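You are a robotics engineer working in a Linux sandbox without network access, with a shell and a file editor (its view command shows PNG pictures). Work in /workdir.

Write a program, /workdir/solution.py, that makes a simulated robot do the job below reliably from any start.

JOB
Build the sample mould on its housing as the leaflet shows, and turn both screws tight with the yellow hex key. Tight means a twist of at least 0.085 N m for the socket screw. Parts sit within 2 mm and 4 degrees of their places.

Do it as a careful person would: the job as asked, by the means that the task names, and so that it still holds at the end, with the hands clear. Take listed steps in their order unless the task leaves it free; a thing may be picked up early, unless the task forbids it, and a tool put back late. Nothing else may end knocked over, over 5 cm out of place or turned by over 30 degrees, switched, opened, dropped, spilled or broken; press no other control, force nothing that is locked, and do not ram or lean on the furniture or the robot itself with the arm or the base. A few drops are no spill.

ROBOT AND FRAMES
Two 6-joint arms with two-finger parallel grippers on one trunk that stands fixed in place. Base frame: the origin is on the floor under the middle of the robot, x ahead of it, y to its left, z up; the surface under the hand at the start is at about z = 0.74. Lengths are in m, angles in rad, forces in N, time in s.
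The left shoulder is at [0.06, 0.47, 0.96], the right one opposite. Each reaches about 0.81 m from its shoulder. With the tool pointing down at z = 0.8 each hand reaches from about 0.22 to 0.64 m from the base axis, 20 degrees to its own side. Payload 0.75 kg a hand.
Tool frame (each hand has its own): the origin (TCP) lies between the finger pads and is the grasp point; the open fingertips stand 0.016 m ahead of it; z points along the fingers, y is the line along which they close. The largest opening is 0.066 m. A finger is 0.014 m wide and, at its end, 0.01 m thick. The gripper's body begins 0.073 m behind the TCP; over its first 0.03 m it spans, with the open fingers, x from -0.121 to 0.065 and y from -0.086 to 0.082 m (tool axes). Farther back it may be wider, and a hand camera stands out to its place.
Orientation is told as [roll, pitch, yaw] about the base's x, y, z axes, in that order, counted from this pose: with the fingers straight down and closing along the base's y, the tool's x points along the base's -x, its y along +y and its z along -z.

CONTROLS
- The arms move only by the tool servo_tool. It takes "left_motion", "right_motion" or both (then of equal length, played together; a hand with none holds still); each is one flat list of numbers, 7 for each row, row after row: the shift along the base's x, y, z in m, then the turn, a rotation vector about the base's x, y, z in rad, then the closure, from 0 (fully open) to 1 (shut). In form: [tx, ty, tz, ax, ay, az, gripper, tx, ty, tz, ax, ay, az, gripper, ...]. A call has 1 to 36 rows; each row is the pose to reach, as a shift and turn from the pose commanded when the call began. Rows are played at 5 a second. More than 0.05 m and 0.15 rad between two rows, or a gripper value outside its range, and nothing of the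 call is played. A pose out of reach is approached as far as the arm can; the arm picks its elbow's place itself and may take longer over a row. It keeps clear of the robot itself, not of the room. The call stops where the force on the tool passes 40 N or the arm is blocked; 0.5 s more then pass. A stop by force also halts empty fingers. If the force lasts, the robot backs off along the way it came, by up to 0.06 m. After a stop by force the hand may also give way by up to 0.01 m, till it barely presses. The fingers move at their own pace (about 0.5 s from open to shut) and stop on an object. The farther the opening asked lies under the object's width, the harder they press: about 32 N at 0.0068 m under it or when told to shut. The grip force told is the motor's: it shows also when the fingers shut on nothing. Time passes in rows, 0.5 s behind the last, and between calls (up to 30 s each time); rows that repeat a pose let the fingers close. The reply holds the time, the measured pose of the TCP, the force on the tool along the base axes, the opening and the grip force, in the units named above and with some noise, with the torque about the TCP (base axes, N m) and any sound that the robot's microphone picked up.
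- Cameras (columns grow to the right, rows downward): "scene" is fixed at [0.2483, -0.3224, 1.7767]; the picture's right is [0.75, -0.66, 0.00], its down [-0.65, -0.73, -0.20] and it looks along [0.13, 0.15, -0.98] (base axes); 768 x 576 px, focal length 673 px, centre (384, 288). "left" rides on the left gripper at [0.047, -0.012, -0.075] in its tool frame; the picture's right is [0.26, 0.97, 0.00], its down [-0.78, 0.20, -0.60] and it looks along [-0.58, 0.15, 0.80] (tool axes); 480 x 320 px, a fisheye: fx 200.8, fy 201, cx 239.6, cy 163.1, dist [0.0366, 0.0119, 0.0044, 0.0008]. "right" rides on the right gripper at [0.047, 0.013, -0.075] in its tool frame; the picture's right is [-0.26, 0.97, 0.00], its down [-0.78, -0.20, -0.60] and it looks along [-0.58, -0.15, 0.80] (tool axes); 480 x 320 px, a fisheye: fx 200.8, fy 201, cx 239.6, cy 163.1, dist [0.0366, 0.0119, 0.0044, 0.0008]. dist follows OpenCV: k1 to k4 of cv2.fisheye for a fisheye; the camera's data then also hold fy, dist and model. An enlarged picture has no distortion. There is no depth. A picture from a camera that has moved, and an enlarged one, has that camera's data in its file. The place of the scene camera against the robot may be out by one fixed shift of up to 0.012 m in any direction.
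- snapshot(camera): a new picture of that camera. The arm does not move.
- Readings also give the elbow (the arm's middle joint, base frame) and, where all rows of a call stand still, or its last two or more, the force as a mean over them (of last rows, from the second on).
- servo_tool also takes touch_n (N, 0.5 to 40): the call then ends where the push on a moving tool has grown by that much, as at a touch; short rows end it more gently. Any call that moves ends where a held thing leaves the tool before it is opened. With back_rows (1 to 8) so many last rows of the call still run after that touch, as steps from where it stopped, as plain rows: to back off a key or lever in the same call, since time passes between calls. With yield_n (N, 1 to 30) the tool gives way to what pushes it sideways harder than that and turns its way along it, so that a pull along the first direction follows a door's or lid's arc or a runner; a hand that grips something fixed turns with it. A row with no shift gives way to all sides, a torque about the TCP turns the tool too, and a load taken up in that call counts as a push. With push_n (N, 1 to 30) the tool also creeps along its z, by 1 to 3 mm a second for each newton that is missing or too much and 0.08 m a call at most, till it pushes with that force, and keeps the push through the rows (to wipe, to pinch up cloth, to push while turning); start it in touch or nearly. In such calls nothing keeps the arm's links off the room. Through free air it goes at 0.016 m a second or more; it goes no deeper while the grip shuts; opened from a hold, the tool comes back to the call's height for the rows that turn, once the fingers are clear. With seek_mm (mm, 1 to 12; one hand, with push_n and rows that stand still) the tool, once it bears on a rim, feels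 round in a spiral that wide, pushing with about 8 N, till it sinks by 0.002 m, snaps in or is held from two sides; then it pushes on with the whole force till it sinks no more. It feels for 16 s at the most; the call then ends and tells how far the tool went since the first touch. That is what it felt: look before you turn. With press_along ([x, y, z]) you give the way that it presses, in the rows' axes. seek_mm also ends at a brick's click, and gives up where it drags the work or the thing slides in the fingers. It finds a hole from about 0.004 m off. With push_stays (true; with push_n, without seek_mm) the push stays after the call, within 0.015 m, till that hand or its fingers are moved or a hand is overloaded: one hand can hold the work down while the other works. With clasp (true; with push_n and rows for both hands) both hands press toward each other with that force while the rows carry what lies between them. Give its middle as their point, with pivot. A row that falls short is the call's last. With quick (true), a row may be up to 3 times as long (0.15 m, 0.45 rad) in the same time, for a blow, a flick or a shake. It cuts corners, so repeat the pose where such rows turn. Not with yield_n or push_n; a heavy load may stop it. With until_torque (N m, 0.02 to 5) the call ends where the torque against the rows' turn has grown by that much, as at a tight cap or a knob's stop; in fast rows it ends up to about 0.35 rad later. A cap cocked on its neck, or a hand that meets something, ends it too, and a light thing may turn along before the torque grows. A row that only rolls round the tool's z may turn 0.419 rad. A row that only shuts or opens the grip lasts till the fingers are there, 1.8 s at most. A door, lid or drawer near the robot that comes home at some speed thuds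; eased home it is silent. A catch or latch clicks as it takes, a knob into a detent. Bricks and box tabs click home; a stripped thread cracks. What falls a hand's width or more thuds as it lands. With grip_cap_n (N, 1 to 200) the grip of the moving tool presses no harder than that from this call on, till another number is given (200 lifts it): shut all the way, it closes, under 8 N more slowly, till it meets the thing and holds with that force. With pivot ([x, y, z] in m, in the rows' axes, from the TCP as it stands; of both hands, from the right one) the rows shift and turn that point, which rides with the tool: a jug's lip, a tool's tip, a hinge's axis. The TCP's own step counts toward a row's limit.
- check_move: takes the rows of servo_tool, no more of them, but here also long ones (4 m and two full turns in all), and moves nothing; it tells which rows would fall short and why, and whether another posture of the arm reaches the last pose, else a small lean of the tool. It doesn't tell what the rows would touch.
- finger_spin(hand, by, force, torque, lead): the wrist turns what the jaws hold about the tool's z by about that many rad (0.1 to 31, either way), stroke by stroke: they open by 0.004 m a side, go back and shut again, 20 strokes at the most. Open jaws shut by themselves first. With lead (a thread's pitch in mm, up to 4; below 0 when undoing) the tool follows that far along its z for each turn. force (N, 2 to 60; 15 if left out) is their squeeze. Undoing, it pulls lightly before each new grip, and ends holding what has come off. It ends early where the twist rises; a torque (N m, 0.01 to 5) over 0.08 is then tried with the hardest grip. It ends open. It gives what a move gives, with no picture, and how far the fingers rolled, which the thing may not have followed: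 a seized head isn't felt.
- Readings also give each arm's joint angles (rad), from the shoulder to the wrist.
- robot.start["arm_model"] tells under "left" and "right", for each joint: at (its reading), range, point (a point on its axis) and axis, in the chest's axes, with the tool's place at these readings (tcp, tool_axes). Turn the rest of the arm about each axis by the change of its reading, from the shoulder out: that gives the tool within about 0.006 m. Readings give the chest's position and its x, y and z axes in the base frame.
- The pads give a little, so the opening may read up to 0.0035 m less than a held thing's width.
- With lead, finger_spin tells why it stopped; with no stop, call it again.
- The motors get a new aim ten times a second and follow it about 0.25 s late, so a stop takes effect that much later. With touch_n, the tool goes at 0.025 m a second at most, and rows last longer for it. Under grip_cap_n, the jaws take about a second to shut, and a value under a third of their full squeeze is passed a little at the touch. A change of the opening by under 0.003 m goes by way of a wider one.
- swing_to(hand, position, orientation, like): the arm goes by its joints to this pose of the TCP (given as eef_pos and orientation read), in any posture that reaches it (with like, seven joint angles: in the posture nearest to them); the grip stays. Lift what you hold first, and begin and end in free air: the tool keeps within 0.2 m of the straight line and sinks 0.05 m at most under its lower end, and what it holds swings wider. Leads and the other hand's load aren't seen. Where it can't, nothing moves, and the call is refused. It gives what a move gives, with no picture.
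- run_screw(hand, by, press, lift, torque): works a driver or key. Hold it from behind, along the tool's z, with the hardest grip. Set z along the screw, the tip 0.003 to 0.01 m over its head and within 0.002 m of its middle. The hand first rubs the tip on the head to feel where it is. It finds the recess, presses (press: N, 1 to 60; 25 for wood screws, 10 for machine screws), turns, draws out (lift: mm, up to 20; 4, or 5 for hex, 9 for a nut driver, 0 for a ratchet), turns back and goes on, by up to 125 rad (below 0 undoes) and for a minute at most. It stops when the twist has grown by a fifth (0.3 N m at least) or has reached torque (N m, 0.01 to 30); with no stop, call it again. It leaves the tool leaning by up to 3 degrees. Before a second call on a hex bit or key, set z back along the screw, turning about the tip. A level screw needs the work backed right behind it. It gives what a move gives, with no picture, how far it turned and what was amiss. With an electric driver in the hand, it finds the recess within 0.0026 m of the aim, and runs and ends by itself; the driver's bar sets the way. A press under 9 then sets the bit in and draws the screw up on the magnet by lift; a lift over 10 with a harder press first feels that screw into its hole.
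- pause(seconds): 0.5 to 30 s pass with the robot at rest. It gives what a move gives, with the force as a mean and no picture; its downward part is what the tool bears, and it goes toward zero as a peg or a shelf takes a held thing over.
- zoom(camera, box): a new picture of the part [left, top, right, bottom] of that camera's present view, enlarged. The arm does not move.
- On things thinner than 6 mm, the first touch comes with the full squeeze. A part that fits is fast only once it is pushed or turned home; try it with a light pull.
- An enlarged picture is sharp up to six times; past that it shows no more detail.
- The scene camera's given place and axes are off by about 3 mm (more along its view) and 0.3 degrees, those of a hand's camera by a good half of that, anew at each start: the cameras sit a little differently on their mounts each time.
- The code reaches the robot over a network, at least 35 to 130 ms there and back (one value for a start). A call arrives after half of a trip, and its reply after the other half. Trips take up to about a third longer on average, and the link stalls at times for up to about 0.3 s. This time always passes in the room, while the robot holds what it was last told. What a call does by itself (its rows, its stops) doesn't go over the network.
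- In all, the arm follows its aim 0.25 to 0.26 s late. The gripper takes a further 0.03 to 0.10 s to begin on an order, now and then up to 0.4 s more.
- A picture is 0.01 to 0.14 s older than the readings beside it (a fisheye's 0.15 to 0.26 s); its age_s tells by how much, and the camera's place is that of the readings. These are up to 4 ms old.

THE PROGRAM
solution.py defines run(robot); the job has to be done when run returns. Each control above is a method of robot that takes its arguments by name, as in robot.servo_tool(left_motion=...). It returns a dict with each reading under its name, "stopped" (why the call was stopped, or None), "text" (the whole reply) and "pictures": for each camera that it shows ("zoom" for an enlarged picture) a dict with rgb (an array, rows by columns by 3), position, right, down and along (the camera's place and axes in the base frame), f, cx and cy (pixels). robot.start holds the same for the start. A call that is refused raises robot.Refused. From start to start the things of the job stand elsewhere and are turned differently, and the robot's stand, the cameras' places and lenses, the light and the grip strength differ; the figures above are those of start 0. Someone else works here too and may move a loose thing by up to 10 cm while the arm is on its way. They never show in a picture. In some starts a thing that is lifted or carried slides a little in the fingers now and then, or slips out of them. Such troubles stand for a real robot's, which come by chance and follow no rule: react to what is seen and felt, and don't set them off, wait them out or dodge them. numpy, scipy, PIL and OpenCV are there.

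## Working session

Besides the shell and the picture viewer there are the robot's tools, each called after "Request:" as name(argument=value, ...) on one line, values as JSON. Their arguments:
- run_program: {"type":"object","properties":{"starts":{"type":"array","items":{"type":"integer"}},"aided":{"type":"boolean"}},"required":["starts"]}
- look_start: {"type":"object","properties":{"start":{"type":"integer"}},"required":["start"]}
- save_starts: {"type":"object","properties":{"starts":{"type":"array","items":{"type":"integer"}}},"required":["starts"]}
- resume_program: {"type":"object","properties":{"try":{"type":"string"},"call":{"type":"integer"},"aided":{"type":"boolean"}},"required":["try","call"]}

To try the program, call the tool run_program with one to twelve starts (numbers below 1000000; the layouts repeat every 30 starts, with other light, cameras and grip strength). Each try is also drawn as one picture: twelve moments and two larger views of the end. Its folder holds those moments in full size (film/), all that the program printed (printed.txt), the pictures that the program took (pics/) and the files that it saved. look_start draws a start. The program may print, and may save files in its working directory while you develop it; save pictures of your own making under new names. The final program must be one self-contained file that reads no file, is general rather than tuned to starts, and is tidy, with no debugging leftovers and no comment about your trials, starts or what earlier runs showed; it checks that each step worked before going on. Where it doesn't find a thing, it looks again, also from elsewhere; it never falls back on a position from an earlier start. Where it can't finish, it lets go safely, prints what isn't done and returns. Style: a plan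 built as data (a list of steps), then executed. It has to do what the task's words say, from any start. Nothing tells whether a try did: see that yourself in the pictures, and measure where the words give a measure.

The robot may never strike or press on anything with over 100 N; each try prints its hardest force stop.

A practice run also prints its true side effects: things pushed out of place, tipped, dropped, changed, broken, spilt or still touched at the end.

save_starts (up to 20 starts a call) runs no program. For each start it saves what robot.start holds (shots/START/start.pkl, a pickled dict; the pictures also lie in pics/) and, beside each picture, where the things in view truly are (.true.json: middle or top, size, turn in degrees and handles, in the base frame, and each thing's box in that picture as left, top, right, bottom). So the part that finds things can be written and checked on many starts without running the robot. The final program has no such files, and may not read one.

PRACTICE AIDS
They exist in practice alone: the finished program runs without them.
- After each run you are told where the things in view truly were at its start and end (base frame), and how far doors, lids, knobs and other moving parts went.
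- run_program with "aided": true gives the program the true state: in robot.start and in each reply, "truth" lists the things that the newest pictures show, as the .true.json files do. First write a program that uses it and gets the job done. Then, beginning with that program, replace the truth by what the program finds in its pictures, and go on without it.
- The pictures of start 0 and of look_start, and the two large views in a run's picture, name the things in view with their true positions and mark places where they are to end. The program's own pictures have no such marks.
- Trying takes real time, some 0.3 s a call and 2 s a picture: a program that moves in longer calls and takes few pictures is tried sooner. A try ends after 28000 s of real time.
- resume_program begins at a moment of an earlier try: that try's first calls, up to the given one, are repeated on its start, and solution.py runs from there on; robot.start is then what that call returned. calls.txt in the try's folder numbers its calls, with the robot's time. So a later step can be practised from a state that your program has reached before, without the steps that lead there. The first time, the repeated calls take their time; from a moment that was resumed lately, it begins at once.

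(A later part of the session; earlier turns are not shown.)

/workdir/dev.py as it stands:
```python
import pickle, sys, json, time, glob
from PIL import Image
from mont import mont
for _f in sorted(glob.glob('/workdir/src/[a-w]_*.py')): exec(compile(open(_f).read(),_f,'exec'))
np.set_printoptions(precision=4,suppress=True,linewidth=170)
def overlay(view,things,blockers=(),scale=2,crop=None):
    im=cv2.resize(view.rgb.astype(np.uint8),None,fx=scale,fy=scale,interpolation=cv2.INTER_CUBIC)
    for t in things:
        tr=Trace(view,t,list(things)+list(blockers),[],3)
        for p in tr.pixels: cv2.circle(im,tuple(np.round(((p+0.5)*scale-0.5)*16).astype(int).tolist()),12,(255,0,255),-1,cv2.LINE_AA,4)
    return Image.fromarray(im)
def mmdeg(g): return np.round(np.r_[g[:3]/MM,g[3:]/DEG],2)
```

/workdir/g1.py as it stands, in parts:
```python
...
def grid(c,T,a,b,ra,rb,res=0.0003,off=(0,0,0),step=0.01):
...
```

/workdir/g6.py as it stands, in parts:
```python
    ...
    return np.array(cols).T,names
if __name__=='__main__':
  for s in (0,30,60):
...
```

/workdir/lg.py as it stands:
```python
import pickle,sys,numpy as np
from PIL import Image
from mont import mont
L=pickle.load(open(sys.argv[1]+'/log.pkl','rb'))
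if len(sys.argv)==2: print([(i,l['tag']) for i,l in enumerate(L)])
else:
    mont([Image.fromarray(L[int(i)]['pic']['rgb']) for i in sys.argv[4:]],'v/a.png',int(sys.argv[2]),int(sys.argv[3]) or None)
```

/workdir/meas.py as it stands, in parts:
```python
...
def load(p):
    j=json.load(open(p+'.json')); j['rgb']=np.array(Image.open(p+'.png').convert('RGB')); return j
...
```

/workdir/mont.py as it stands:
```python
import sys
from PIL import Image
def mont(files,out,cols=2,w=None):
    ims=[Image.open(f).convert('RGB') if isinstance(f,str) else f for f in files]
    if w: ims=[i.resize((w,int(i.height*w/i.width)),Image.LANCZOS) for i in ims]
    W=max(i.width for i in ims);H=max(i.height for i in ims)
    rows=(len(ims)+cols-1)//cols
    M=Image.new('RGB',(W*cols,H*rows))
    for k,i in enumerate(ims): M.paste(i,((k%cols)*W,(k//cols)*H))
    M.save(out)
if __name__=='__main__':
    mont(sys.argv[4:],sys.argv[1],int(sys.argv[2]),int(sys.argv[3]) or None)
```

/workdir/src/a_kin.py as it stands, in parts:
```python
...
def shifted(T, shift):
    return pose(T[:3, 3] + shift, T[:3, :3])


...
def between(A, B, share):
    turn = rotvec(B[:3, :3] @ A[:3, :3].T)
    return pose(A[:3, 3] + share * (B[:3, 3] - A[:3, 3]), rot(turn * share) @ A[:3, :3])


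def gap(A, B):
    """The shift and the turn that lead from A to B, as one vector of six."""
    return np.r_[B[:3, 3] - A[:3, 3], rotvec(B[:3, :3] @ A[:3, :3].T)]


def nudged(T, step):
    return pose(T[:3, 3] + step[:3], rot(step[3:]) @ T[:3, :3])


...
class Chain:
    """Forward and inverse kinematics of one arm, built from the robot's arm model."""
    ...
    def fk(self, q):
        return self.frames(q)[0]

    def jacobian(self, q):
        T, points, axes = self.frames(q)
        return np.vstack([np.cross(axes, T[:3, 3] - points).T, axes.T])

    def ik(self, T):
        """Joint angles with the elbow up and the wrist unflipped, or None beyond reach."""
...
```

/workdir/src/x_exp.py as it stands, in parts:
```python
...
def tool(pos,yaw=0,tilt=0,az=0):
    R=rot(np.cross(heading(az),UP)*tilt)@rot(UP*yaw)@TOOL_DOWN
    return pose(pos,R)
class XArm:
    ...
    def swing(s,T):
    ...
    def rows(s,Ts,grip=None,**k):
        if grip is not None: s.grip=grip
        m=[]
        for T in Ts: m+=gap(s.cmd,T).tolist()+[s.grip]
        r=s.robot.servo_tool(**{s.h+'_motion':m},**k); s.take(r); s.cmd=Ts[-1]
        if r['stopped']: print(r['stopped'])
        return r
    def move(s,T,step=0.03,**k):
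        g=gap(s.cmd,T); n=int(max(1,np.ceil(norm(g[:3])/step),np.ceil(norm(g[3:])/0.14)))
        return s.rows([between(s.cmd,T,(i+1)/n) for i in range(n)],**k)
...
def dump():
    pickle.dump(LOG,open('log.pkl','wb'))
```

```bash
cd /workdir && cat g7.py; cat > g8.py <<'E'
exec(open('dev.py').read())
p0=pickle.load(open('shots/0/start.pkl','rb'))
for s in (0,5,60):
    S=pickle.load(open(f'runs/007_start{s}/steps.pkl','rb'))
    for h in ('right',):
        ch=Chain(p0['arm_model'][h],np.array([0,0,.96]))
        E=[x for x in S if x[0]==h]
        tau=np.array([ch.jacobian(x[5]).T@np.r_[x[7],x[8]] for x in E]); e=np.array([x[1]-x[5] for x in E]); e2=np.array([x[1]-ch.ik(x[4]) for x in E]); d=np.array([x[2] for x in E])
        grp=np.array([hash(tuple(x[1].round(4))) for x in E]); G=np.array([grp==g for g in dict.fromkeys(grp)],float).T
        print(s,h,'ik-vs-read',(e2-e).mean(0)*1e3,(e2-e).std(0)*1e3)
        for j in range(6):
            A=np.c_[d[:,j],G]; x=np.linalg.lstsq(A,e[:,j],rcond=None)[0]; y=np.linalg.lstsq(A,tau[:,j],rcond=None)[0]
            print(j,'f',round(x[0]*1e3,1),'bias',(x[1:]*1e3).round(1),'res',round((A@x-e[:,j]).std()*1e3,1),'| tau f',y[0].round(2),'bias',y[1:].round(2),'res',(A@y-tau[:,j]).std().round(2),'kp',round(y[0]/x[0]))
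S=pickle.load(open(f'runs/007_start0/steps.pkl','rb'))
for x in S[:27]: print(x[2],x[3],((x[1]-x[5])*1e3).round(1),(ch.jacobian(x[5]).T@np.r_[x[7],x[8]]).round(2))
print(ch.limits)
E
OMP_NUM_THREADS=1 python3 g8.py
```

```text
exec(open('dev.py').read())
p0=pickle.load(open('shots/0/start.pkl','rb'))
for s in (0,5):
  S=pickle.load(open(f'runs/007_start{s}/steps.pkl','rb')); out={}
  for h,q0,d,k,T,q,t,F,M in S:
    ch=Chain(p0['arm_model'][h],np.array([0,0,.96])); J=ch.jacobian(q0); W=np.r_[np.ones(3)/1.5e-4,np.ones(3)/7e-4]
    A=np.vstack([J*W[:,None],np.eye(6)/7e-4]); e=np.linalg.lstsq(A,np.r_[gap(ch.fk(q0),T)*W,(q-q0)/7e-4],rcond=None)[0]
    out.setdefault((h,tuple(np.round(q0,2))),[]).append((d,k,e))
  for (h,q0),v in out.items():
    print(s,h,np.array(q0))
    for k in (0,1):
        E=np.array([e for d,kk,e in v if kk==k]); Dd=np.array([d for d,kk,e in v if kk==k])
        sag=E.mean(0); db=-(E*Dd).mean(0); print('   ',k,'sag',np.round(sag*1000,1),'band',np.round(db*1000,1),'res',np.round((E-sag+db*Dd).std(0)*1000,1))
    if s==0: print('      creep',np.round((v[2][2]-v[1][2])*1000,1))
0 right ik-vs-read [ 0.1057  0.0449 -0.4695 -0.1819  0.8895 -0.7141] [0.7647 0.8564 0.9528 1.3149 1.0607 1.4457]
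0 f 3.2 bias [ 0.2  3.8  0.7  2.9 -1.4  0.6] res 2.7 | tau f -0.27 bias [-0.06  0.15  0.1  -0.05 -0.21  0.12] res 0.39 kp -83
1 f 8.7 bias [-16.4 -19.  -26.5 -13.7 -21.4 -20.4] res 5.2 | tau f -0.73 bias [0.21 0.32 0.38 0.35 0.38 0.3 ] res 1.72 kp -85
2 f 6.4 bias [ -2.9  -3.5  -0.4 -16.5  -9.1 -10.9] res 5.5 | tau f -2.91 bias [-0.01  0.68  0.71  0.08  0.65  0.31] res 0.74 kp -453
3 f 1.0 bias [-0.2 -2.5  7.2  0.8  3.  -4.1] res 4.6 | tau f -0.08 bias [-0.05  0.03 -0.09 -0.05 -0.07  0.03] res 0.19 kp -76
4 f 5.0 bias [-1.4 -2.9 -4.7  6.2 -1.4 -1.4] res 4.1 | tau f -1.6 bias [-0.15  0.33  0.36 -0.19  0.31  0.09] res 0.7 kp -318
5 f 3.9 bias [ 2.1  7.2 -2.5  5.4 -1.9  5. ] res 6.0 | tau f -0.05 bias [ 0.   -0.   -0.01  0.01 -0.    0.01] res 0.03 kp -13
5 right ik-vs-read [-0.099  -0.0285 -0.325   0.0249  0.8629 -0.8552] [0.7009 0.7096 1.1257 1.5173 1.2615 1.3542]
0 f 3.8 bias [-1.2 -0.   1.1 -0.  -0.9 -0.8] res 2.1 | tau f -0.26 bias [-0.02  0.13  0.07 -0.03 -0.03  0.24] res 0.3 kp -69
1 f 11.1 bias [-15.  -21.9 -23.9 -16.4 -20.6 -21.5] res 3.8 | tau f -0.76 bias [0.24 0.4  0.09 0.24 0.21 0.35] res 1.28 kp -68
2 f 6.4 bias [ -2.4  -9.9  -5.3  -3.5 -13.1  -9.6] res 5.5 | tau f -2.13 bias [ 0.15 -0.02  0.    0.38  0.2   0.04] res 0.86 kp -333
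3 f 1.9 bias [-1.2 -0.4  4.4 -2.2  2.3  3.9] res 2.4 | tau f -0.08 bias [-0.02  0.03  0.04 -0.04 -0.03  0.03] res 0.17 kp -43
4 f 4.7 bias [-4.1  0.7 -1.7 -2.8 -0.4 -3.5] res 4.7 | tau f -1.22 bias [-0.02 -0.14 -0.07  0.09  0.12 -0.05] res 0.8 kp -258
5 f 4.6 bias [-0.3  1.6  1.3 -1.2 -0.2 -6. ] res 3.2 | tau f -0.07 bias [ 0.02 -0.01 -0.    0.   -0.01 -0.  ] res 0.04 kp -15
60 right ik-vs-read [ 0.1162  0.077  -0.3385 -0.0386  0.9204 -0.8399] [0.6995 0.7449 1.0788 1.1162 1.4138 1.146 ]
0 f 1.8 bias [ 3.2  0.9  0.1 -2.  -0.6 -0.5] res 2.2 | tau f -0.33 bias [ 0.06 -0.15  0.07 -0.11 -0.07  0.09] res 0.41 kp -178
1 f 8.8 bias [-16.7 -18.1 -22.3 -17.6 -20.9 -21.8] res 5.3 | tau f -0.56 bias [0.13 0.5  0.25 0.37 0.37 0.24] res 1.6 kp -63
2 f 6.5 bias [-1.8 -8.1 -9.5 -5.  -4.8 -8.5] res 4.1 | tau f -2.58 bias [0.31 0.73 0.53 0.17 0.64 0.34] res 0.95 kp -395
3 f 3.3 bias [-1.3 -0.9  3.8 -0.  -0.2  1.1] res 3.1 | tau f -0.08 bias [ 0.01 -0.02 -0.09 -0.08 -0.02 -0.02] res 0.2 kp -24
4 f 4.5 bias [-2.2 -4.   0.3 -0.9 -6.6 -3.1] res 3.2 | tau f -1.41 bias [ 0.1   0.28  0.25 -0.1   0.31  0.13] res 0.76 kp -313
5 f 1.7 bias [ 3.7  3.3  1.7  0.3 -0.1  1.7] res 3.8 | tau f -0.05 bias [-0.    0.02 -0.03 -0.    0.01 -0.03] res 0.03 kp -28
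[1 1 1 1 1 1] 0 [ 4.5 -5.1  3.3  3.   3.3  8.5] [-0.17 -1.26 -2.23 -0.17 -1.02 -0.01]
[1 1 1 1 1 1] 1 [ 1.5 -5.1  1.3  3.   3.3  6.5] [-0.19 -1.12 -1.94 -0.24 -0.85 -0.04]
[1 1 1 1 1 1] 2 [ 1.5 -5.1 -0.7  3.   1.3  6.5] [-0.29 -1.15 -1.75 -0.33 -0.75 -0.07]
[-1 -1 -1 -1 -1 -1] 0 [ -5.5 -25.1 -10.7  -2.   -5.7  -5.5] [0.1  1.82 2.37 0.14 0.74 0.04]
[-1 -1 -1 -1 -1 -1] 1 [ -3.5 -25.1 -10.7   0.   -5.7  -5.5] [0.04 1.74 2.43 0.16 0.84 0.05]
[ 1 -1  1 -1  1 -1] 0 [  8.5 -32.1   6.3  -7.    5.3   4.5] [-0.13 -0.14 -4.    0.07 -2.79  0.07]
[ 1 -1  1 -1  1 -1] 1 [  8.5 -31.1   4.3  -7.    3.3   6.5] [-0.51 -0.15 -3.56 -0.15 -2.52  0.07]
[-1  1 -1  1 -1  1] 0 [-5.5 -5.1 -7.7  3.  -6.7  1.5] [ 0.28  1.01  3.39  0.06  1.9  -0.06]
[-1  1 -1  1 -1  1] 1 [-5.5 -5.1 -5.7  3.  -5.7 -0.5] [ 0.1   0.43  2.33 -0.04  1.51 -0.06]
[1 1 1 1 1 1] 0 [ 9.  -3.  -1.8 -0.9  5.5 13.8] [-0.1  -2.25 -2.23 -0.17 -0.79 -0.06]
[1 1 1 1 1 1] 1 [ 9.  -3.  -1.8 -2.9  5.5 13.8] [ 0.05 -2.29 -2.21 -0.06 -0.76 -0.02]
[1 1 1 1 1 1] 2 [ 7.  -6.  -2.8 -2.9  3.5 11.8] [-0.31 -1.27 -0.35 -0.08  0.01  0.01]
[-1 -1 -1 -1 -1 -1] 0 [  2.  -23.   -9.8  -7.9  -8.5   6.8] [0.19 2.61 3.94 0.2  1.86 0.07]
[-1 -1 -1 -1 -1 -1] 1 [  2.  -23.   -8.8  -2.9  -6.5   6.8] [0.33 1.77 2.97 0.21 1.53 0.03]
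[ 1 -1  1 -1  1 -1] 0 [  5.  -32.    2.2  -4.9   5.5  -0.2] [-0.11 -0.   -3.58 -0.03 -2.53  0.03]
[ 1 -1  1 -1  1 -1] 1 [  5.  -32.    2.2  -4.9   3.5   4.8] [ 0.18  0.01 -2.75  0.08 -2.    0.02]
[-1  1 -1  1 -1  1] 0 [ -1.  -20.   -2.8   6.1 -15.5   6.8] [ 0.27  1.74  3.81  0.02  2.11 -0.07]
[-1  1 -1  1 -1  1] 1 [ -0.  -20.   -1.8   0.1 -13.5   4.8] [ 0.55  1.81  3.63  0.06  1.95 -0.09]
[1 1 1 1 1 1] 0 [ 2.3 -8.5  6.5  9.9  4.1  2.4] [-0.69 -2.29 -2.01  0.17 -0.93 -0.05]
[1 1 1 1 1 1] 1 [  2.3 -10.5   4.5   7.9   1.1   0.4] [-0.37 -1.91 -1.19  0.11 -0.37 -0.09]
[1 1 1 1 1 1] 2 [  2.3 -10.5   4.5   7.9  -0.9   0.4] [-0.01 -1.3  -0.33  0.03  0.14 -0.07]
[-1 -1 -1 -1 -1 -1] 0 [ -0.7 -36.5  -3.5   5.9  -9.9  -4.6] [ 0.45  2.59  3.23 -0.5   1.78  0.08]
[-1 -1 -1 -1 -1 -1] 1 [ -0.7 -36.5  -3.5   7.9  -9.9  -2.6] [ 1.13  2.64  3.21 -0.31  1.78  0.06]
[ 1 -1  1 -1  1 -1] 0 [  2.3 -36.5   3.5   2.9   3.1  -9.6] [-1.17 -1.51 -4.11  0.65 -3.07  0.05]
[ 1 -1  1 -1  1 -1] 1 [  2.3 -36.5   3.5   3.9   1.1  -2.6] [-1.28 -0.29 -2.53  0.13 -2.32  0.01]
[-1  1 -1  1 -1  1] 0 [ -0.7 -27.5  -7.5   9.9 -12.9  -1.6] [ 1.35  2.26  3.48 -0.53  2.24 -0.06]
[-1  1 -1  1 -1  1] 1 [  0.3 -27.5  -5.5   9.9 -12.9  -1.6] [ 1.22  2.47  3.74 -0.66  2.35 -0.06]
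[[-3.0543  3.0543]
 [-1.8151  1.2217]
 [ 0.0349  3.1067]
 [-3.0543  3.0543]
 [-1.8326  2.1991]
 [-3.0543  3.0543]]
```

```bash
cd /workdir && cat > e6.py <<'E'
def run(robot):
    import os
    print(os.getcwd(), os.cpu_count(), os.path.exists('/workdir/src'), os.environ.get('OMP_NUM_THREADS'))
    R=XArm(robot,'right'); S=[]
    def rec(tag): S.append((tag,R.cmd,R.T,R.q,R.r['time'],R.r['right_wrist_force'],R.r['right_torque'],R.r['stopped'],R.r['text']))
    T=tool([0.58,-0.62,0.87],-.3)
    R.swing(shifted(T,[0,0,.1])); R.move(T); rec('start')
    for name,ax,st in (('x',0,.001),('y',1,.001),('z',2,.002),('rz',5,.003),('ry',4,.004)):
        d=np.zeros(6); d[ax]=st
        for k in [1]*6+[-1]*10+[-.25]*6+[1]*5+[.5]:
            R.rows([nudged(R.cmd,d*k)]); rec(name)
    for k in range(6):
        R.move(nudged(T,np.array([-.04,.03,.04,0,.1,.2]))); R.move(T); rec('loop')
    R.rows([R.cmd]*4,1.0); R.move(shifted(T,[0,0,-.08])); rec('low')
    for k in range(14):
        R.rows([shifted(R.cmd,[0,0,-.005])]); rec('down')
    for k in range(7):
        R.rows([shifted(R.cmd,[0,0,.01])]); rec('up')
    R.move(shifted(R.cmd,[0,0,-.08]),step=.005,touch_n=3); rec('touch')
    for k in range(2): R.rows([R.cmd]); rec('still')
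    for k in range(5):
        R.rows([shifted(R.cmd,[0,0,.005])]); rec('up')
    R.rows([R.cmd]*20,push_n=5); rec('push')
    for k in range(2): R.rows([R.cmd]); rec('still')
    for k in range(5):
        R.rows([shifted(R.cmd,[0,0,.005])]); rec('up')
    pickle.dump(S,open('steps.pkl','wb'))
E
cat src/a_kin.py src/b_shape.py src/d_models.py src/x_exp.py e6.py > solution.py
(for i in $(seq 1 12); do sleep 10; ps aux --sort=-%cpu | head -5; done > /tmp/ps.log 2>&1 &)
```

```text
(no output)
```

Request:
run_program(starts=[0])

```text
start 0: the program ran to its end; ended at 171 s after 193 calls; force stops 1, the hardest at 40 N; side effects: none; picture: runs/008_start0/film.png
truly, at the start (base frame, m): ejector plate middle [0.416, -0.101, 0.745], turned -173.0 degrees; retainer plate middle [0.592, 0.051, 0.745], turned -87.0 degrees; core plate middle [0.462, 0.029, 0.75], turned -102.0 degrees; core insert middle [0.384, -0.186, 0.748], turned -89.0 degrees; cavity plate middle [0.55, -0.375, 0.75], turned -91.0 degrees; sprue bush middle [0.357, -0.547, 0.753], turned -26.0 degrees; ejector pin middle [0.38, 0.055, 0.78], turned -90.0 degrees; return spring middle [0.657, -0.167, 0.754], turned 146.0 degrees; ejector pin middle [0.38, 0.018, 0.78], turned -90.0 degrees; return spring middle [0.405, -0.381, 0.754], turned 110.0 degrees; socket screw middle [0.295, -0.217, 0.75], turned -8.0 degrees; socket screw middle [0.315, -0.311, 0.75], turned 170.0 degrees; t-handle hex key middle [0.47, -0.53, 0.796], turned -90.0 degrees
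truly, at the end (base frame, m): ejector plate middle [0.416, -0.101, 0.745], turned -173.0 degrees; retainer plate middle [0.592, 0.051, 0.745], turned -87.0 degrees; core plate middle [0.462, 0.029, 0.75], turned -102.0 degrees; core insert middle [0.384, -0.186, 0.748], turned -89.0 degrees; cavity plate middle [0.55, -0.375, 0.75], turned -91.0 degrees; sprue bush middle [0.357, -0.547, 0.753], turned -26.0 degrees; ejector pin middle [0.38, 0.055, 0.78], turned -90.0 degrees; return spring middle [0.657, -0.167, 0.754], turned 146.0 degrees; ejector pin middle [0.38, 0.018, 0.78], turned -90.0 degrees; return spring middle [0.405, -0.381, 0.754], turned 110.0 degrees; socket screw middle [0.295, -0.217, 0.75], turned -8.0 degrees; socket screw middle [0.315, -0.311, 0.75], turned 170.0 degrees; t-handle hex key middle [0.47, -0.53, 0.796], turned -90.0 degrees; leaflet middle [0.794, -0.253, 0.873], turned -91.0 degrees
/workdir/runs/008_start0 2 True 1
stopped in row 1 (right hand): the force on the tool passed its limit at 40 N (the readings are from after the stop); the commanded pose is now the measured one
stopped in row 3 (right hand): the force on the tool changed by as much as was asked; the commanded pose now lies on the row's line, as far along as the tool got
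```

```bash
cd /workdir && head -12 /tmp/ps.log | cut -c1-200; cat > g9.py <<'E'
exec(open('dev.py').read())
import matplotlib; matplotlib.use('Agg'); import matplotlib.pyplot as plt
p0=pickle.load(open('shots/0/start.pkl','rb')); ch=Chain(p0['arm_model']['right'],np.array([0,0,.96]))
S=pickle.load(open('runs/008_start0/steps.pkl','rb'))
T0=S[0][1]
c=np.array([mmdeg(gap(T0,x[1])) for x in S]); a=np.array([mmdeg(gap(T0,x[2])) for x in S])
n=148
fig,ax=plt.subplots(6,2,figsize=(15,11))
qc=np.array([ch.ik(x[1]) for x in S]); qa=np.array([ch.ik(x[2]) for x in S]); qr=np.array([x[3] for x in S])
for k in range(6):
    ax[k,0].plot(c[:n-1,k]); ax[k,0].plot(a[:n-1,k],'.-'); ax[k,0].grid()
    ax[k,1].plot((qc[:n-1,k]-qc[0,k])*1e3); ax[k,1].plot((qa[:n-1,k]-qc[0,k])*1e3,'.-'); ax[k,1].plot((qr[:n-1,k]-qc[0,k])*1e3,'.',ms=3); ax[k,1].grid()
plt.tight_layout(); plt.savefig('v/a.png',dpi=80)
for i in range(146,len(S)): print(S[i][0],c[i,2],a[i],S[i][5],round(S[i][4],1))
E
OMP_NUM_THREADS=1 python3 g9.py
```

```text
USER       PID %CPU %MEM    VSZ   RSS TTY      STAT START   TIME COMMAND
root         1  0.4  0.3  67688 12996 ?        S<Ll 08:06   0:14 /process_api --firecracker-init --addr 0.0.0.0:2024 --max-ws-buffer-size 32768 --block-local-connections --log-vsock-port 5002 --contro
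root      1786  0.0  0.0      0     0 ?        I    08:54   0:00 [kdamond.0]
root      1392  0.0  0.0      0     0 ?        I    08:33   0:00 [kworker/0:0-cgroup_pidlist_destroy]
USER       PID %CPU %MEM    VSZ   RSS TTY      STAT START   TIME COMMAND
root         1  0.4  0.3  67172 12612 ?        S<Ll 08:06   0:14 /process_api --firecracker-init --addr 0.0.0.0:2024 --max-ws-buffer-size 32768 --block-local-connections --log-vsock-port 5002 --contro
root      1786  0.1  0.0      0     0 ?        I    08:54   0:00 [kdamond.0]
root      1392  0.0  0.0      0     0 ?        I    08:33   0:00 [kworker/0:0-events_power_efficient]
USER       PID %CPU %MEM    VSZ   RSS TTY      STAT START   TIME COMMAND
  File "/workdir/g9.py", line 2, in <module>
    import matplotlib; matplotlib.use('Agg'); import matplotlib.pyplot as plt
    ^^^^^^^^^^^^^^^^^
ModuleNotFoundError: No module named 'matplotlib'
```

```bash
cd /workdir && cat >> dev.py <<'E'
def plot(series,w=700,h=170,title=''):
    im=np.full((h,w,3),255,np.uint8); cols=[(0,0,220),(220,0,0),(0,150,0),(200,130,0),(150,0,150),(0,150,150)]
    lo=min(np.nanmin(s) for s in series); hi=max(np.nanmax(s) for s in series); hi=max(hi,lo+1e-6)
    st=10**np.floor(np.log10((hi-lo)/2)); st*=1 if (hi-lo)/st<8 else 2 if (hi-lo)/st<15 else 5
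    Y=lambda v:(h-6-(v-lo)/(hi-lo)*(h-12))
    for g in np.arange(np.ceil(lo/st)*st,hi,st):
        cv2.line(im,(0,int(Y(g))),(w,int(Y(g))),(215,215,215)); cv2.putText(im,f'{g:g}'[:6],(0,int(Y(g))),0,.35,(0,0,0))
    for s,c in zip(series,cols):
        P=np.c_[30+np.arange(len(s))*(w-35)/max(1,len(s)-1),Y(np.asarray(s,float))]
        cv2.polylines(im,[(P*16).astype(np.int32)],False,c,1,cv2.LINE_AA,4)
    cv2.putText(im,title,(40,12),0,.45,(0,0,0)); return Image.fromarray(im)
E
cat > g9.py <<'E'
exec(open('dev.py').read())
p0=pickle.load(open('shots/0/start.pkl','rb')); ch=Chain(p0['arm_model']['right'],np.array([0,0,.96]))
S=pickle.load(open('runs/008_start0/steps.pkl','rb'))
T0=S[0][1]
c=np.array([mmdeg(gap(T0,x[1])) for x in S]); a=np.array([mmdeg(gap(T0,x[2])) for x in S])
n=147
qc=np.array([ch.ik(x[1]) for x in S]); qa=np.array([ch.ik(x[2]) for x in S]); qr=np.array([x[3] for x in S]); P=[]
for k in range(6):
    P+=[plot([c[:n,k],a[:n,k]],title='xyzRPY'[k]),plot([(q[:n,k]-qc[0,k])*1e3 for q in (qc,qa,qr)],title=f'q{k}')]
mont(P,'v/a.png',2)
for i in range(146,len(S)): print(S[i][0],c[i,2],a[i],S[i][5],round(S[i][4],1))
E
OMP_NUM_THREADS=1 python3 g9.py
```

```text
loop 0.0 [-4.8   0.5  -6.6   0.25  1.6   0.52] [-19.1, 6.3, -0.2] 133.3
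low -80.0 [  0.5   -1.3  -79.     0.01   0.42   0.17] [4.3, -0.7, 3.5] 136.3
down -85.0 [ -0.1   -1.2  -85.7    0.01   0.42   0.17] [5.1, -1.4, 5.1] 137.2
down -90.0 [ -0.1   -1.4  -90.8    0.01   0.42   0.17] [4.8, -2.5, 4.8] 137.9
down -95.0 [  0.6    0.   -95.8   -0.03   0.31   0.29] [4.6, -2.2, 4.1] 138.8
down -100.0 [   0.4     0.   -101.1     0.01    0.42    0.29] [5.3, 0.1, 5.0] 139.6
down -105.0 [  -0.4     0.4  -107.1     0.01    0.42    0.29] [2.6, -1.6, 4.5] 140.5
down -110.0 [  -0.8     0.3  -113.4     0.01    0.42    0.29] [3.0, -1.1, 4.7] 141.3
down -115.0 [  -0.7     0.2  -113.8     0.01    0.42    0.29] [-2.3, 1.0, 11.0] 142.2
down -120.0 [  -0.6     0.1  -113.9    -0.03    0.31    0.29] [-7.8, 2.8, 16.2] 143.0
down -125.0 [  -0.6     0.1  -113.9    -0.04    0.25    0.29] [-4.5, 1.4, 21.3] 143.9
down -130.0 [  -0.5    -0.1  -114.     -0.04    0.25    0.29] [-16.0, 4.9, 26.3] 144.7
down -135.0 [  -0.1     0.7  -113.8    -0.1     0.27    0.11] [-2.9, 0.5, 2.4] 145.9
down -140.0 [   0.3     0.5  -113.7    -0.16    0.05    0.06] [1.5, -1.2, 3.7] 146.7
down -145.0 [   1.2     0.2  -113.8    -0.21   -0.11    0.11] [-3.1, 1.7, 6.6] 147.5
down -150.0 [   2.2     0.   -113.8    -0.35   -0.55    0.17] [-5.4, 1.9, 13.9] 148.4
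up -140.0 [   2.1     0.   -113.9    -0.32   -0.44    0.17] [3.9, -0.8, 5.6] 149.2
up -130.0 [  -0.8     0.7  -113.6    -0.05    0.43    0.17] [0.4, 0.5, -1.6] 150.0
up -120.0 [  -4.4     1.9  -113.6     0.22    1.49    0.17] [6.0, -1.3, -6.0] 150.8
up -110.0 [  -5.      1.9  -104.6     0.31    1.58    0.17] [10.4, -2.3, -7.1] 151.6
up -100.0 [ -5.6    2.2  -95.9    0.34   1.69   0.17] [6.3, -1.5, -7.2] 152.4
up -90.0 [ -6.7    2.4  -88.4    0.4    2.09   0.18] [-2.2, 1.5, -6.7] 153.3
up -80.0 [ -6.5    2.4  -78.1    0.4    2.09   0.18] [-1.7, 0.5, -7.3] 154.1
touch -160.0 [ -5.8    1.9  -77.     0.28   1.89   0.18] [-4.7, 1.5, -0.2] 155.2
still -160.0 [ -6.     2.   -77.     0.28   1.89   0.18] [-6.0, 0.9, -0.3] 156.1
still -160.0 [ -6.     2.   -76.9    0.28   1.89   0.18] [-5.4, 1.7, -1.0] 156.9
up -155.0 [ -7.9    2.5  -76.6    0.5    2.6    0.18] [-12.7, 3.8, -1.6] 157.7
up -150.0 [ -9.4    2.8  -75.9    0.64   3.04   0.18] [-5.0, 2.1, -4.7] 158.5
up -145.0 [-10.5    3.3  -75.     0.75   3.42   0.18] [-6.3, 2.1, -5.2] 159.3
up -140.0 [-12.     3.7  -74.5    0.91   3.92   0.18] [1.1, -0.3, -6.8] 160.1
up -135.0 [-12.3    3.7  -70.4    0.94   4.03   0.3 ] [-1.8, 1.4, -7.6] 160.9
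push -135.0 [  -4.2     0.7  -104.2     0.01    1.02    0.17] [5.1, -1.2, 4.2] 165.6
still -135.0 [  -4.3     0.8  -104.6     0.01    1.02    0.17] [2.0, 0.2, 4.6] 166.5
still -135.0 [  -5.2     1.   -106.5     0.03    1.25    0.18] [-4.4, 1.3, 4.3] 167.3
up -130.0 [  -5.5     1.1  -106.8     0.06    1.36    0.23] [5.3, -2.2, 0.8] 168.1
up -125.0 [  -7.8     1.7  -107.3     0.28    1.89    0.18] [11.3, -3.9, -2.4] 168.9
up -120.0 [  -9.8     2.4  -107.1     0.48    2.55    0.18] [4.2, -1.5, -3.8] 169.7
up -115.0 [ -12.6     3.   -106.9     0.65    3.28    0.18] [-3.9, 1.1, -5.5] 170.6
up -110.0 [ -13.6     3.5  -106.5     0.82    3.64    0.18] [-0.8, 1.0, -5.5] 171.3
```

View /workdir/v/a.png

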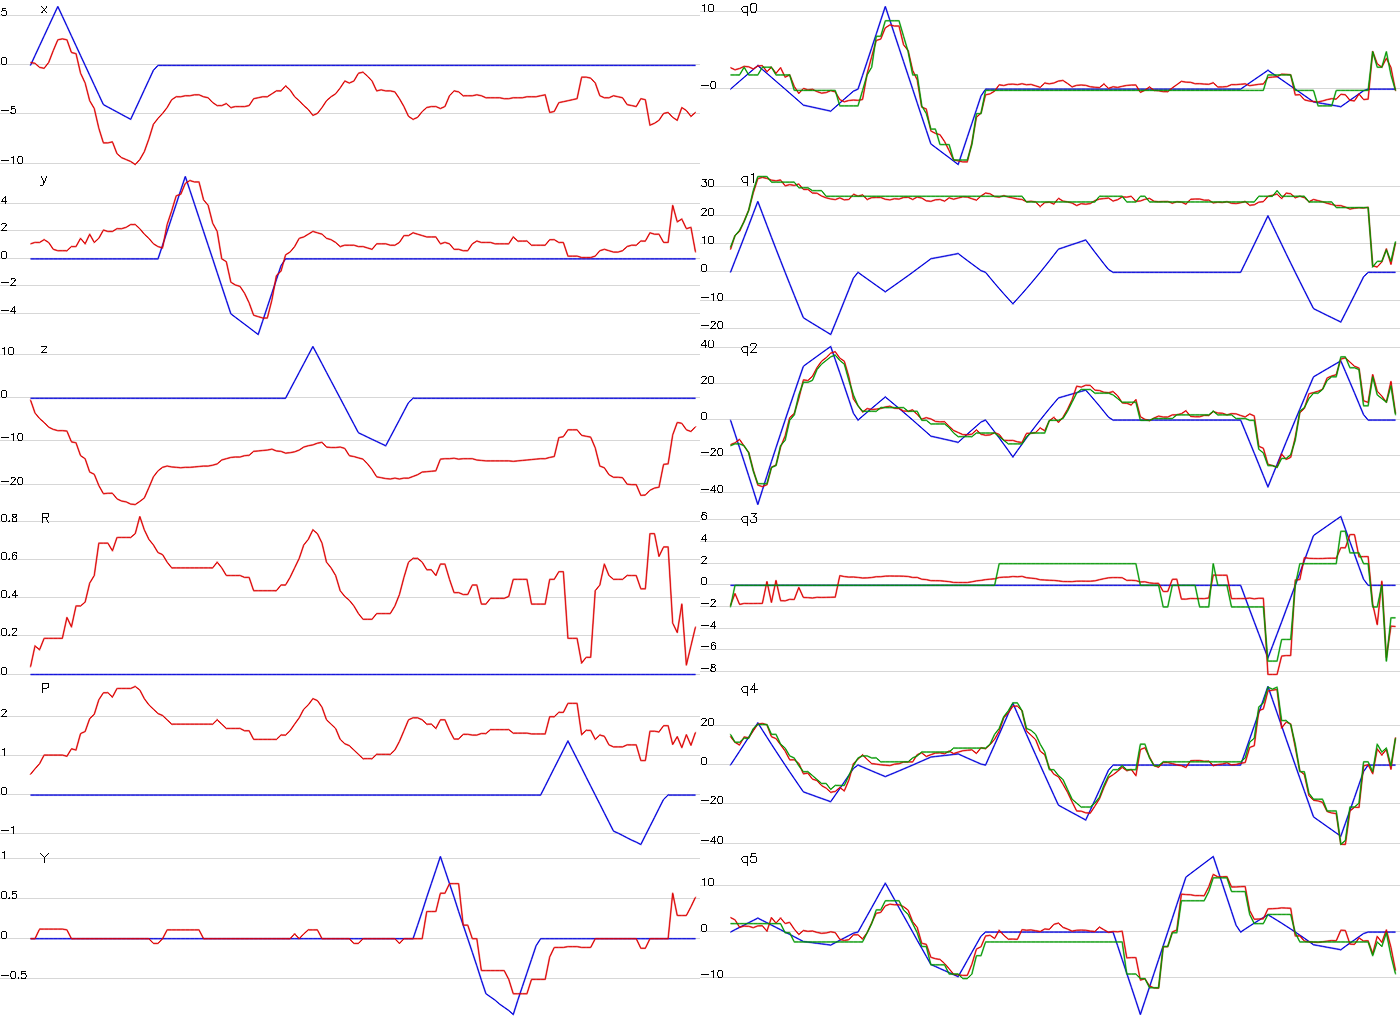

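```bash
cd /workdir && cat > e7.py <<'E'
def run(robot):
    R=XArm(robot,'right'); S=[]; rg=np.random.default_rng(1); ch=R.chain
    XArm(robot,'left').swing(tool([0.15,0.72,1.05],1.2))
    scale=np.array([6,22,16,8,12,10])*1e-3
    for pi,T in enumerate([tool([0.5,-0.2,0.95],0,.2,.3),tool([0.35,-0.45,0.92],0),tool([0.58,-0.12,0.97],1.57,.7,1.57)]):
        q0=ch.ik(T)
        if q0 is None: print('skip'); continue
        R.swing(T); c=q0.copy(); lag=np.array([0,.025,.005,0,0,0])
        for k in range(75):
            q=ch.ik(R.T); old=q.copy()
            if k<55:
                c=q-lag+scale*rg.standard_normal(6)*rg.choice([.7,1.5])+.3*(q0-q); kind='step'
                Ts=[between(R.cmd,ch.fk(c),.5),ch.fk(c)]
            else:
                c=q0-lag+scale*rg.standard_normal(6)*.5; kind='dither'
                sg=rg.choice([-1,1],6)
                Ts=[ch.fk(c+a*sg*np.array([6,30,22,8,14,12])*1e-3) for a in (0,1.3,-1.2,1.1,-1,.9,-.8,.7,-.55,.4,-.2,0)]
            try: R.rows(Ts,quick=True) if kind=='dither' else R.rows(Ts)
            except robot.Refused as e: print('ref',e); R.swing(T); continue
            S.append((pi,kind,old,c,ch.ik(R.T),R.q,R.r['stopped'],R.r['right_wrist_force']))
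            if R.r['stopped']: R.swing(T)
    pickle.dump(S,open('steps.pkl','wb'))
E
cat src/a_kin.py src/b_shape.py src/d_models.py src/x_exp.py e7.py > solution.py
```

```text
(no output)
```

Request:
run_program(starts=[0,3])

```text
start 0: the program ran to its end; ended at 362 s after 229 calls; force stops 0; side effects: none; picture: runs/009_start0/film.png
truly, at the start (base frame, m): ejector plate middle [0.416, -0.101, 0.745], turned -173.0 degrees; retainer plate middle [0.592, 0.051, 0.745], turned -87.0 degrees; core plate middle [0.462, 0.029, 0.75], turned -102.0 degrees; core insert middle [0.384, -0.186, 0.748], turned -89.0 degrees; cavity plate middle [0.55, -0.375, 0.75], turned -91.0 degrees; sprue bush middle [0.357, -0.547, 0.753], turned -26.0 degrees; ejector pin middle [0.38, 0.055, 0.78], turned -90.0 degrees; return spring middle [0.657, -0.167, 0.754], turned 146.0 degrees; ejector pin middle [0.38, 0.018, 0.78], turned -90.0 degrees; return spring middle [0.405, -0.381, 0.754], turned 110.0 degrees; socket screw middle [0.295, -0.217, 0.75], turned -8.0 degrees; socket screw middle [0.315, -0.311, 0.75], turned 170.0 degrees; t-handle hex key middle [0.47, -0.53, 0.796], turned -90.0 degrees
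truly, at the end (base frame, m): ejector plate middle [0.416, -0.101, 0.745], turned -173.0 degrees; retainer plate middle [0.592, 0.051, 0.745], turned -87.0 degrees; core plate middle [0.462, 0.029, 0.75], turned -102.0 degrees; core insert middle [0.384, -0.186, 0.748], turned -89.0 degrees; cavity plate middle [0.55, -0.375, 0.75], turned -91.0 degrees; sprue bush middle [0.357, -0.547, 0.753], turned -26.0 degrees; ejector pin middle [0.38, 0.055, 0.78], turned -90.0 degrees; return spring middle [0.657, -0.167, 0.754], turned 146.0 degrees; ejector pin middle [0.38, 0.018, 0.78], turned -90.0 degrees; return spring middle [0.405, -0.381, 0.754], turned 110.0 degrees; socket screw middle [0.295, -0.217, 0.75], turned -8.0 degrees; socket screw middle [0.315, -0.311, 0.75], turned 170.0 degrees; leaflet middle [0.794, -0.253, 0.873], turned -91.0 degrees; t-handle hex key middle [0.47, -0.53, 0.796], turned -90.0 degrees

start 3: the program ran to its end; ended at 360 s after 229 calls; force stops 0; side effects: none; picture: runs/009_start3/film.png
truly, at the start (base frame, m): ejector plate middle [0.391, 0.129, 0.745], turned 139.0 degrees; retainer plate middle [0.605, 0.188, 0.745], turned -52.0 degrees; core plate middle [0.564, 0.032, 0.75], turned 70.0 degrees; core insert middle [0.329, -0.195, 0.748], turned 43.0 degrees; cavity plate middle [0.477, -0.447, 0.75], turned -103.0 degrees; sprue bush middle [0.268, -0.494, 0.753], turned -156.0 degrees; ejector pin middle [0.33, 0.005, 0.78], turned -90.0 degrees; return spring middle [0.43, 0.231, 0.754], turned 92.0 degrees; ejector pin middle [0.33, -0.032, 0.78], turned -90.0 degrees; return spring middle [0.372, -0.271, 0.754], turned 146.0 degrees; socket screw middle [0.28, -0.163, 0.75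], turned 79.0 degrees; socket screw middle [0.392, -0.306, 0.75], turned -14.0 degrees; t-handle hex key middle [0.42, -0.58, 0.796], turned -90.0 degrees
truly, at the end (base frame, m): ejector plate middle [0.391, 0.129, 0.745], turned 139.0 degrees; retainer plate middle [0.605, 0.188, 0.745], turned -52.0 degrees; core plate middle [0.564, 0.032, 0.75], turned 70.0 degrees; core insert middle [0.329, -0.195, 0.748], turned 43.0 degrees; cavity plate middle [0.477, -0.447, 0.75], turned -103.0 degrees; sprue bush middle [0.268, -0.494, 0.753], turned -156.0 degrees; ejector pin middle [0.33, 0.005, 0.78], turned -90.0 degrees; return spring middle [0.43, 0.231, 0.754], turned 92.0 degrees; ejector pin middle [0.33, -0.032, 0.78], turned -90.0 degrees; return spring middle [0.372, -0.271, 0.754], turned 146.0 degrees; socket screw middle [0.28, -0.163, 0.75], turned 79.0 degrees; socket screw middle [0.392, -0.306, 0.75], turned -14.0 degrees; leaflet middle [0.807, -0.214, 0.873], turned -97.0 degrees
```

```bash
cd /workdir && cat > g10.py <<'E'
exec(open('dev.py').read())
def scatter(sets,w=460,h=300,title='',lim=(-60,60,-40,40)):
    im=np.full((h,w,3),255,np.uint8); cols=[(0,0,220),(220,0,0),(0,150,0),(200,130,0),(150,0,150),(0,150,150)]
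    X=lambda v:int((v-lim[0])/(lim[1]-lim[0])*w); Y=lambda v:int(h-(v-lim[2])/(lim[3]-lim[2])*h)
    for g in range(-100,100,10):
        cv2.line(im,(0,Y(g)),(w,Y(g)),(215,215,215)); cv2.line(im,(X(g),0),(X(g),h),(215,215,215)); cv2.putText(im,str(g),(0,Y(g)),0,.35,(0,0,0)); cv2.putText(im,str(g),(X(g),h-2),0,.35,(0,0,0))
    for (x,y),c in zip(sets,cols):
        for a,b in zip(x,y): cv2.circle(im,(X(a),Y(b)),2,c,-1)
    cv2.putText(im,title,(40,12),0,.45,(0,0,0)); return Image.fromarray(im)
if __name__=='__main__':
  SS=[pickle.load(open(f'runs/009_start{s}/steps.pkl','rb')) for s in (0,3)]; P=[]
  for j in range(6):
    sets=[]
    for S in SS:
        for pi in range(3):
            E=[x for x in S if x[0]==pi and x[1]=='step']
            sets.append(([(x[2][j]-x[3][j])*1e3 for x in E],[(x[4][j]-x[3][j])*1e3 for x in E]))
    P.append(scatter(sets,title=f'q{j}: lag asked -> lag after',lim=(-50,100,-15,70) if j==1 else (-55,55,-30,35) if j==2 else (-35,35,-22,22)))
  mont(P,'v/a.png',3)
  for S in SS:
    for pi in range(3):
        e=np.array([(x[4]-x[3])*1e3 for x in S if x[0]==pi and x[1]=='dither']); print(pi,len(e),e.mean(0).round(1),e.std(0).round(1))
E
OMP_NUM_THREADS=1 python3 g10.py
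```

```text
0 20 [ 1.4 22.8  8.6 -0.4  0.7  2.1] [1.9 5.1 6.2 1.5 4.  2.3]
1 20 [-1.2 15.9  4.7  0.6  0.3 -2.3] [2.8 3.  3.4 1.6 1.9 3.6]
2 20 [-1.2 30.5  8.5 -4.3  0.9 -2.2] [ 1.7  8.2 13.1  2.3  5.4  5.2]
0 20 [-0.3 23.  11.   0.5 -1.6  0.1] [1.9 4.9 4.8 2.6 3.4 3.2]
1 20 [ 1.6 13.8  6.2 -0.5 -0.2  1.6] [3.2 3.1 3.6 1.4 2.3 4.1]
2 20 [-0.1 30.9  3.3 -3.7  2.3  0.2] [ 1.8  9.  16.7  2.2  7.5  5.6]
```

View /workdir/v/a.png

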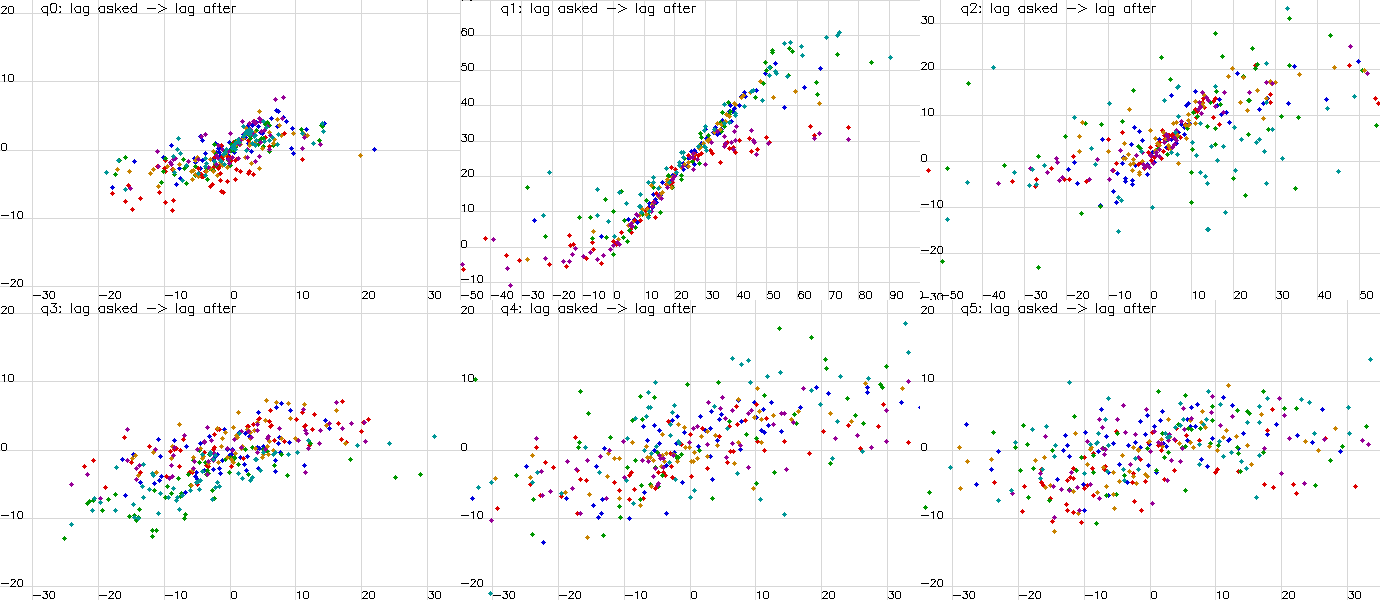

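```bash
cd /workdir && cat > g11.py <<'E'
exec(open('dev.py').read())
p0=pickle.load(open('shots/0/start.pkl','rb')); ch=Chain(p0['arm_model']['right'],np.array([0,0,.96]))
SS=[pickle.load(open(f'runs/009_start{s}/steps.pkl','rb')) for s in (0,3)]; P=[]
f=np.array([3,20,10,4,5,4.]); cen={0:[0,23,8,0,0,0],1:[0,15,5,0,0,0],2:[0,31,8,-4,0,0]}
for j in (0,5,3,4,2):
    ser=[]
    for S in SS:
        r=[]
        for x in S:
            ask=(x[2][j]-x[3][j])*1e3-cen[x[0]][j]; aft=(x[4][j]-x[3][j])*1e3-cen[x[0]][j]
            r.append(aft-(np.clip(ask,-f[j],f[j]) if x[1]=='step' else 0))
        ser.append(np.array(r)); r=ser[-1]-ser[-1].mean(); print(j,r.std().round(1),[round(float((r[k:]*r[:-k]).mean()/r.var()),2) for k in (1,2,3,5,10)])
    print('  cross',np.corrcoef(ser)[0,1].round(2))
    P.append(plot(ser,1400,170,f'q{j}'))
mont(P,'v/a.png',1)
E
OMP_NUM_THREADS=1 python3 g11.py; sed -n 5,12p runs/009_start0/calls.txt | cut -c1-600
```

```text
0 2.2 [0.41, 0.3, 0.25, 0.17, 0.21]
0 2.0 [0.26, 0.17, 0.12, 0.01, -0.06]
  cross -0.01
5 4.2 [0.11, 0.18, 0.14, 0.17, 0.1]
5 4.2 [0.05, 0.1, -0.01, -0.03, -0.06]
  cross 0.09
3 2.5 [0.11, -0.03, -0.12, -0.01, 0.07]
3 2.6 [-0.0, 0.04, -0.04, -0.08, 0.01]
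  cross 0.27
4 4.6 [0.16, 0.0, -0.03, 0.02, 0.03]
4 5.0 [0.17, 0.18, 0.21, 0.08, 0.02]
  cross 0.18
2 7.7 [0.04, 0.05, 0.05, 0.06, 0.08]
2 8.8 [0.16, 0.08, 0.13, 0.05, 0.03]
  cross 0.13
5 7.9 s servo_tool
6 8.9 s servo_tool
7 10.0 s servo_tool
8 11.0 s servo_tool
9 12.0 s servo_tool
10 13.1 s servo_tool
11 14.1 s servo_tool
12 15.1 s servo_tool
```

View /workdir/v/a.png

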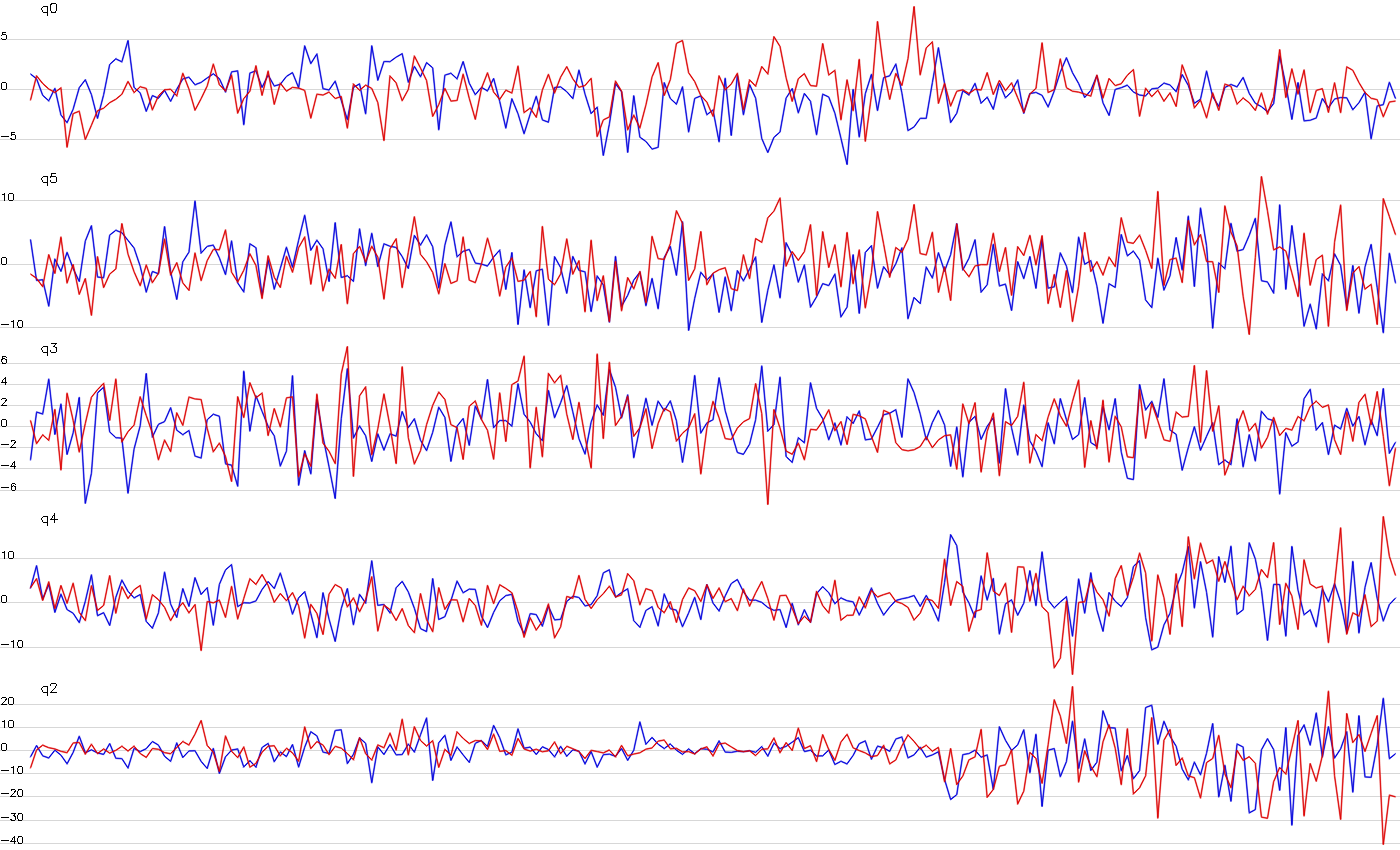

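```bash
cd /workdir && python3 lg.py runs/007_start0 4 400 0 1 2 3 && cp v/a.png v/b.png && python3 - <<'E'
import pickle
from PIL import Image
from mont import mont
ims=[]
for s in (0,60,5):
    L=pickle.load(open(f'runs/007_start{s}/log.pkl','rb'))
    print([(l['hand'],l['r'][l['hand']+'_grip_width'],round(l['pic']['f']),round(l['pic']['cx']),round(l['pic']['cy'])) for l in L])
L=pickle.load(open(f'runs/007_start0/log.pkl','rb'))
mont([Image.fromarray(L[i]['pic']['rgb']) for i in (0,1,2,3,5,6)],'v/a.png',3)
E
```

```text
[('right', 0.0661, 401, 239, 335), ('right', 0.0462, 401, 239, 335), ('right', 0.0263, 401, 239, 335), ('right', 0.0102, 401, 239, 335), ('left', 0.0661, 401, 239, 335), ('left', 0.0461, 401, 239, 335), ('left', 0.0259, 401, 239, 335), ('left', 0.0101, 401, 239, 335)]
[('right', 0.0659, 401, 239, 335), ('right', 0.0458, 401, 239, 335), ('right', 0.0262, 401, 239, 335), ('right', 0.0099, 401, 239, 335), ('left', 0.0661, 401, 239, 335), ('left', 0.0461, 401, 239, 335), ('left', 0.026, 401, 239, 335), ('left', 0.0099, 401, 239, 335)]
[('right', 0.0661, 401, 239, 335), ('right', 0.0459, 401, 239, 335), ('right', 0.0262, 401, 239, 335), ('right', 0.0099, 401, 239, 335), ('left', 0.066, 401, 239, 335), ('left', 0.046, 401, 239, 335), ('left', 0.0258, 401, 239, 335), ('left', 0.0099, 401, 239, 335)]
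```

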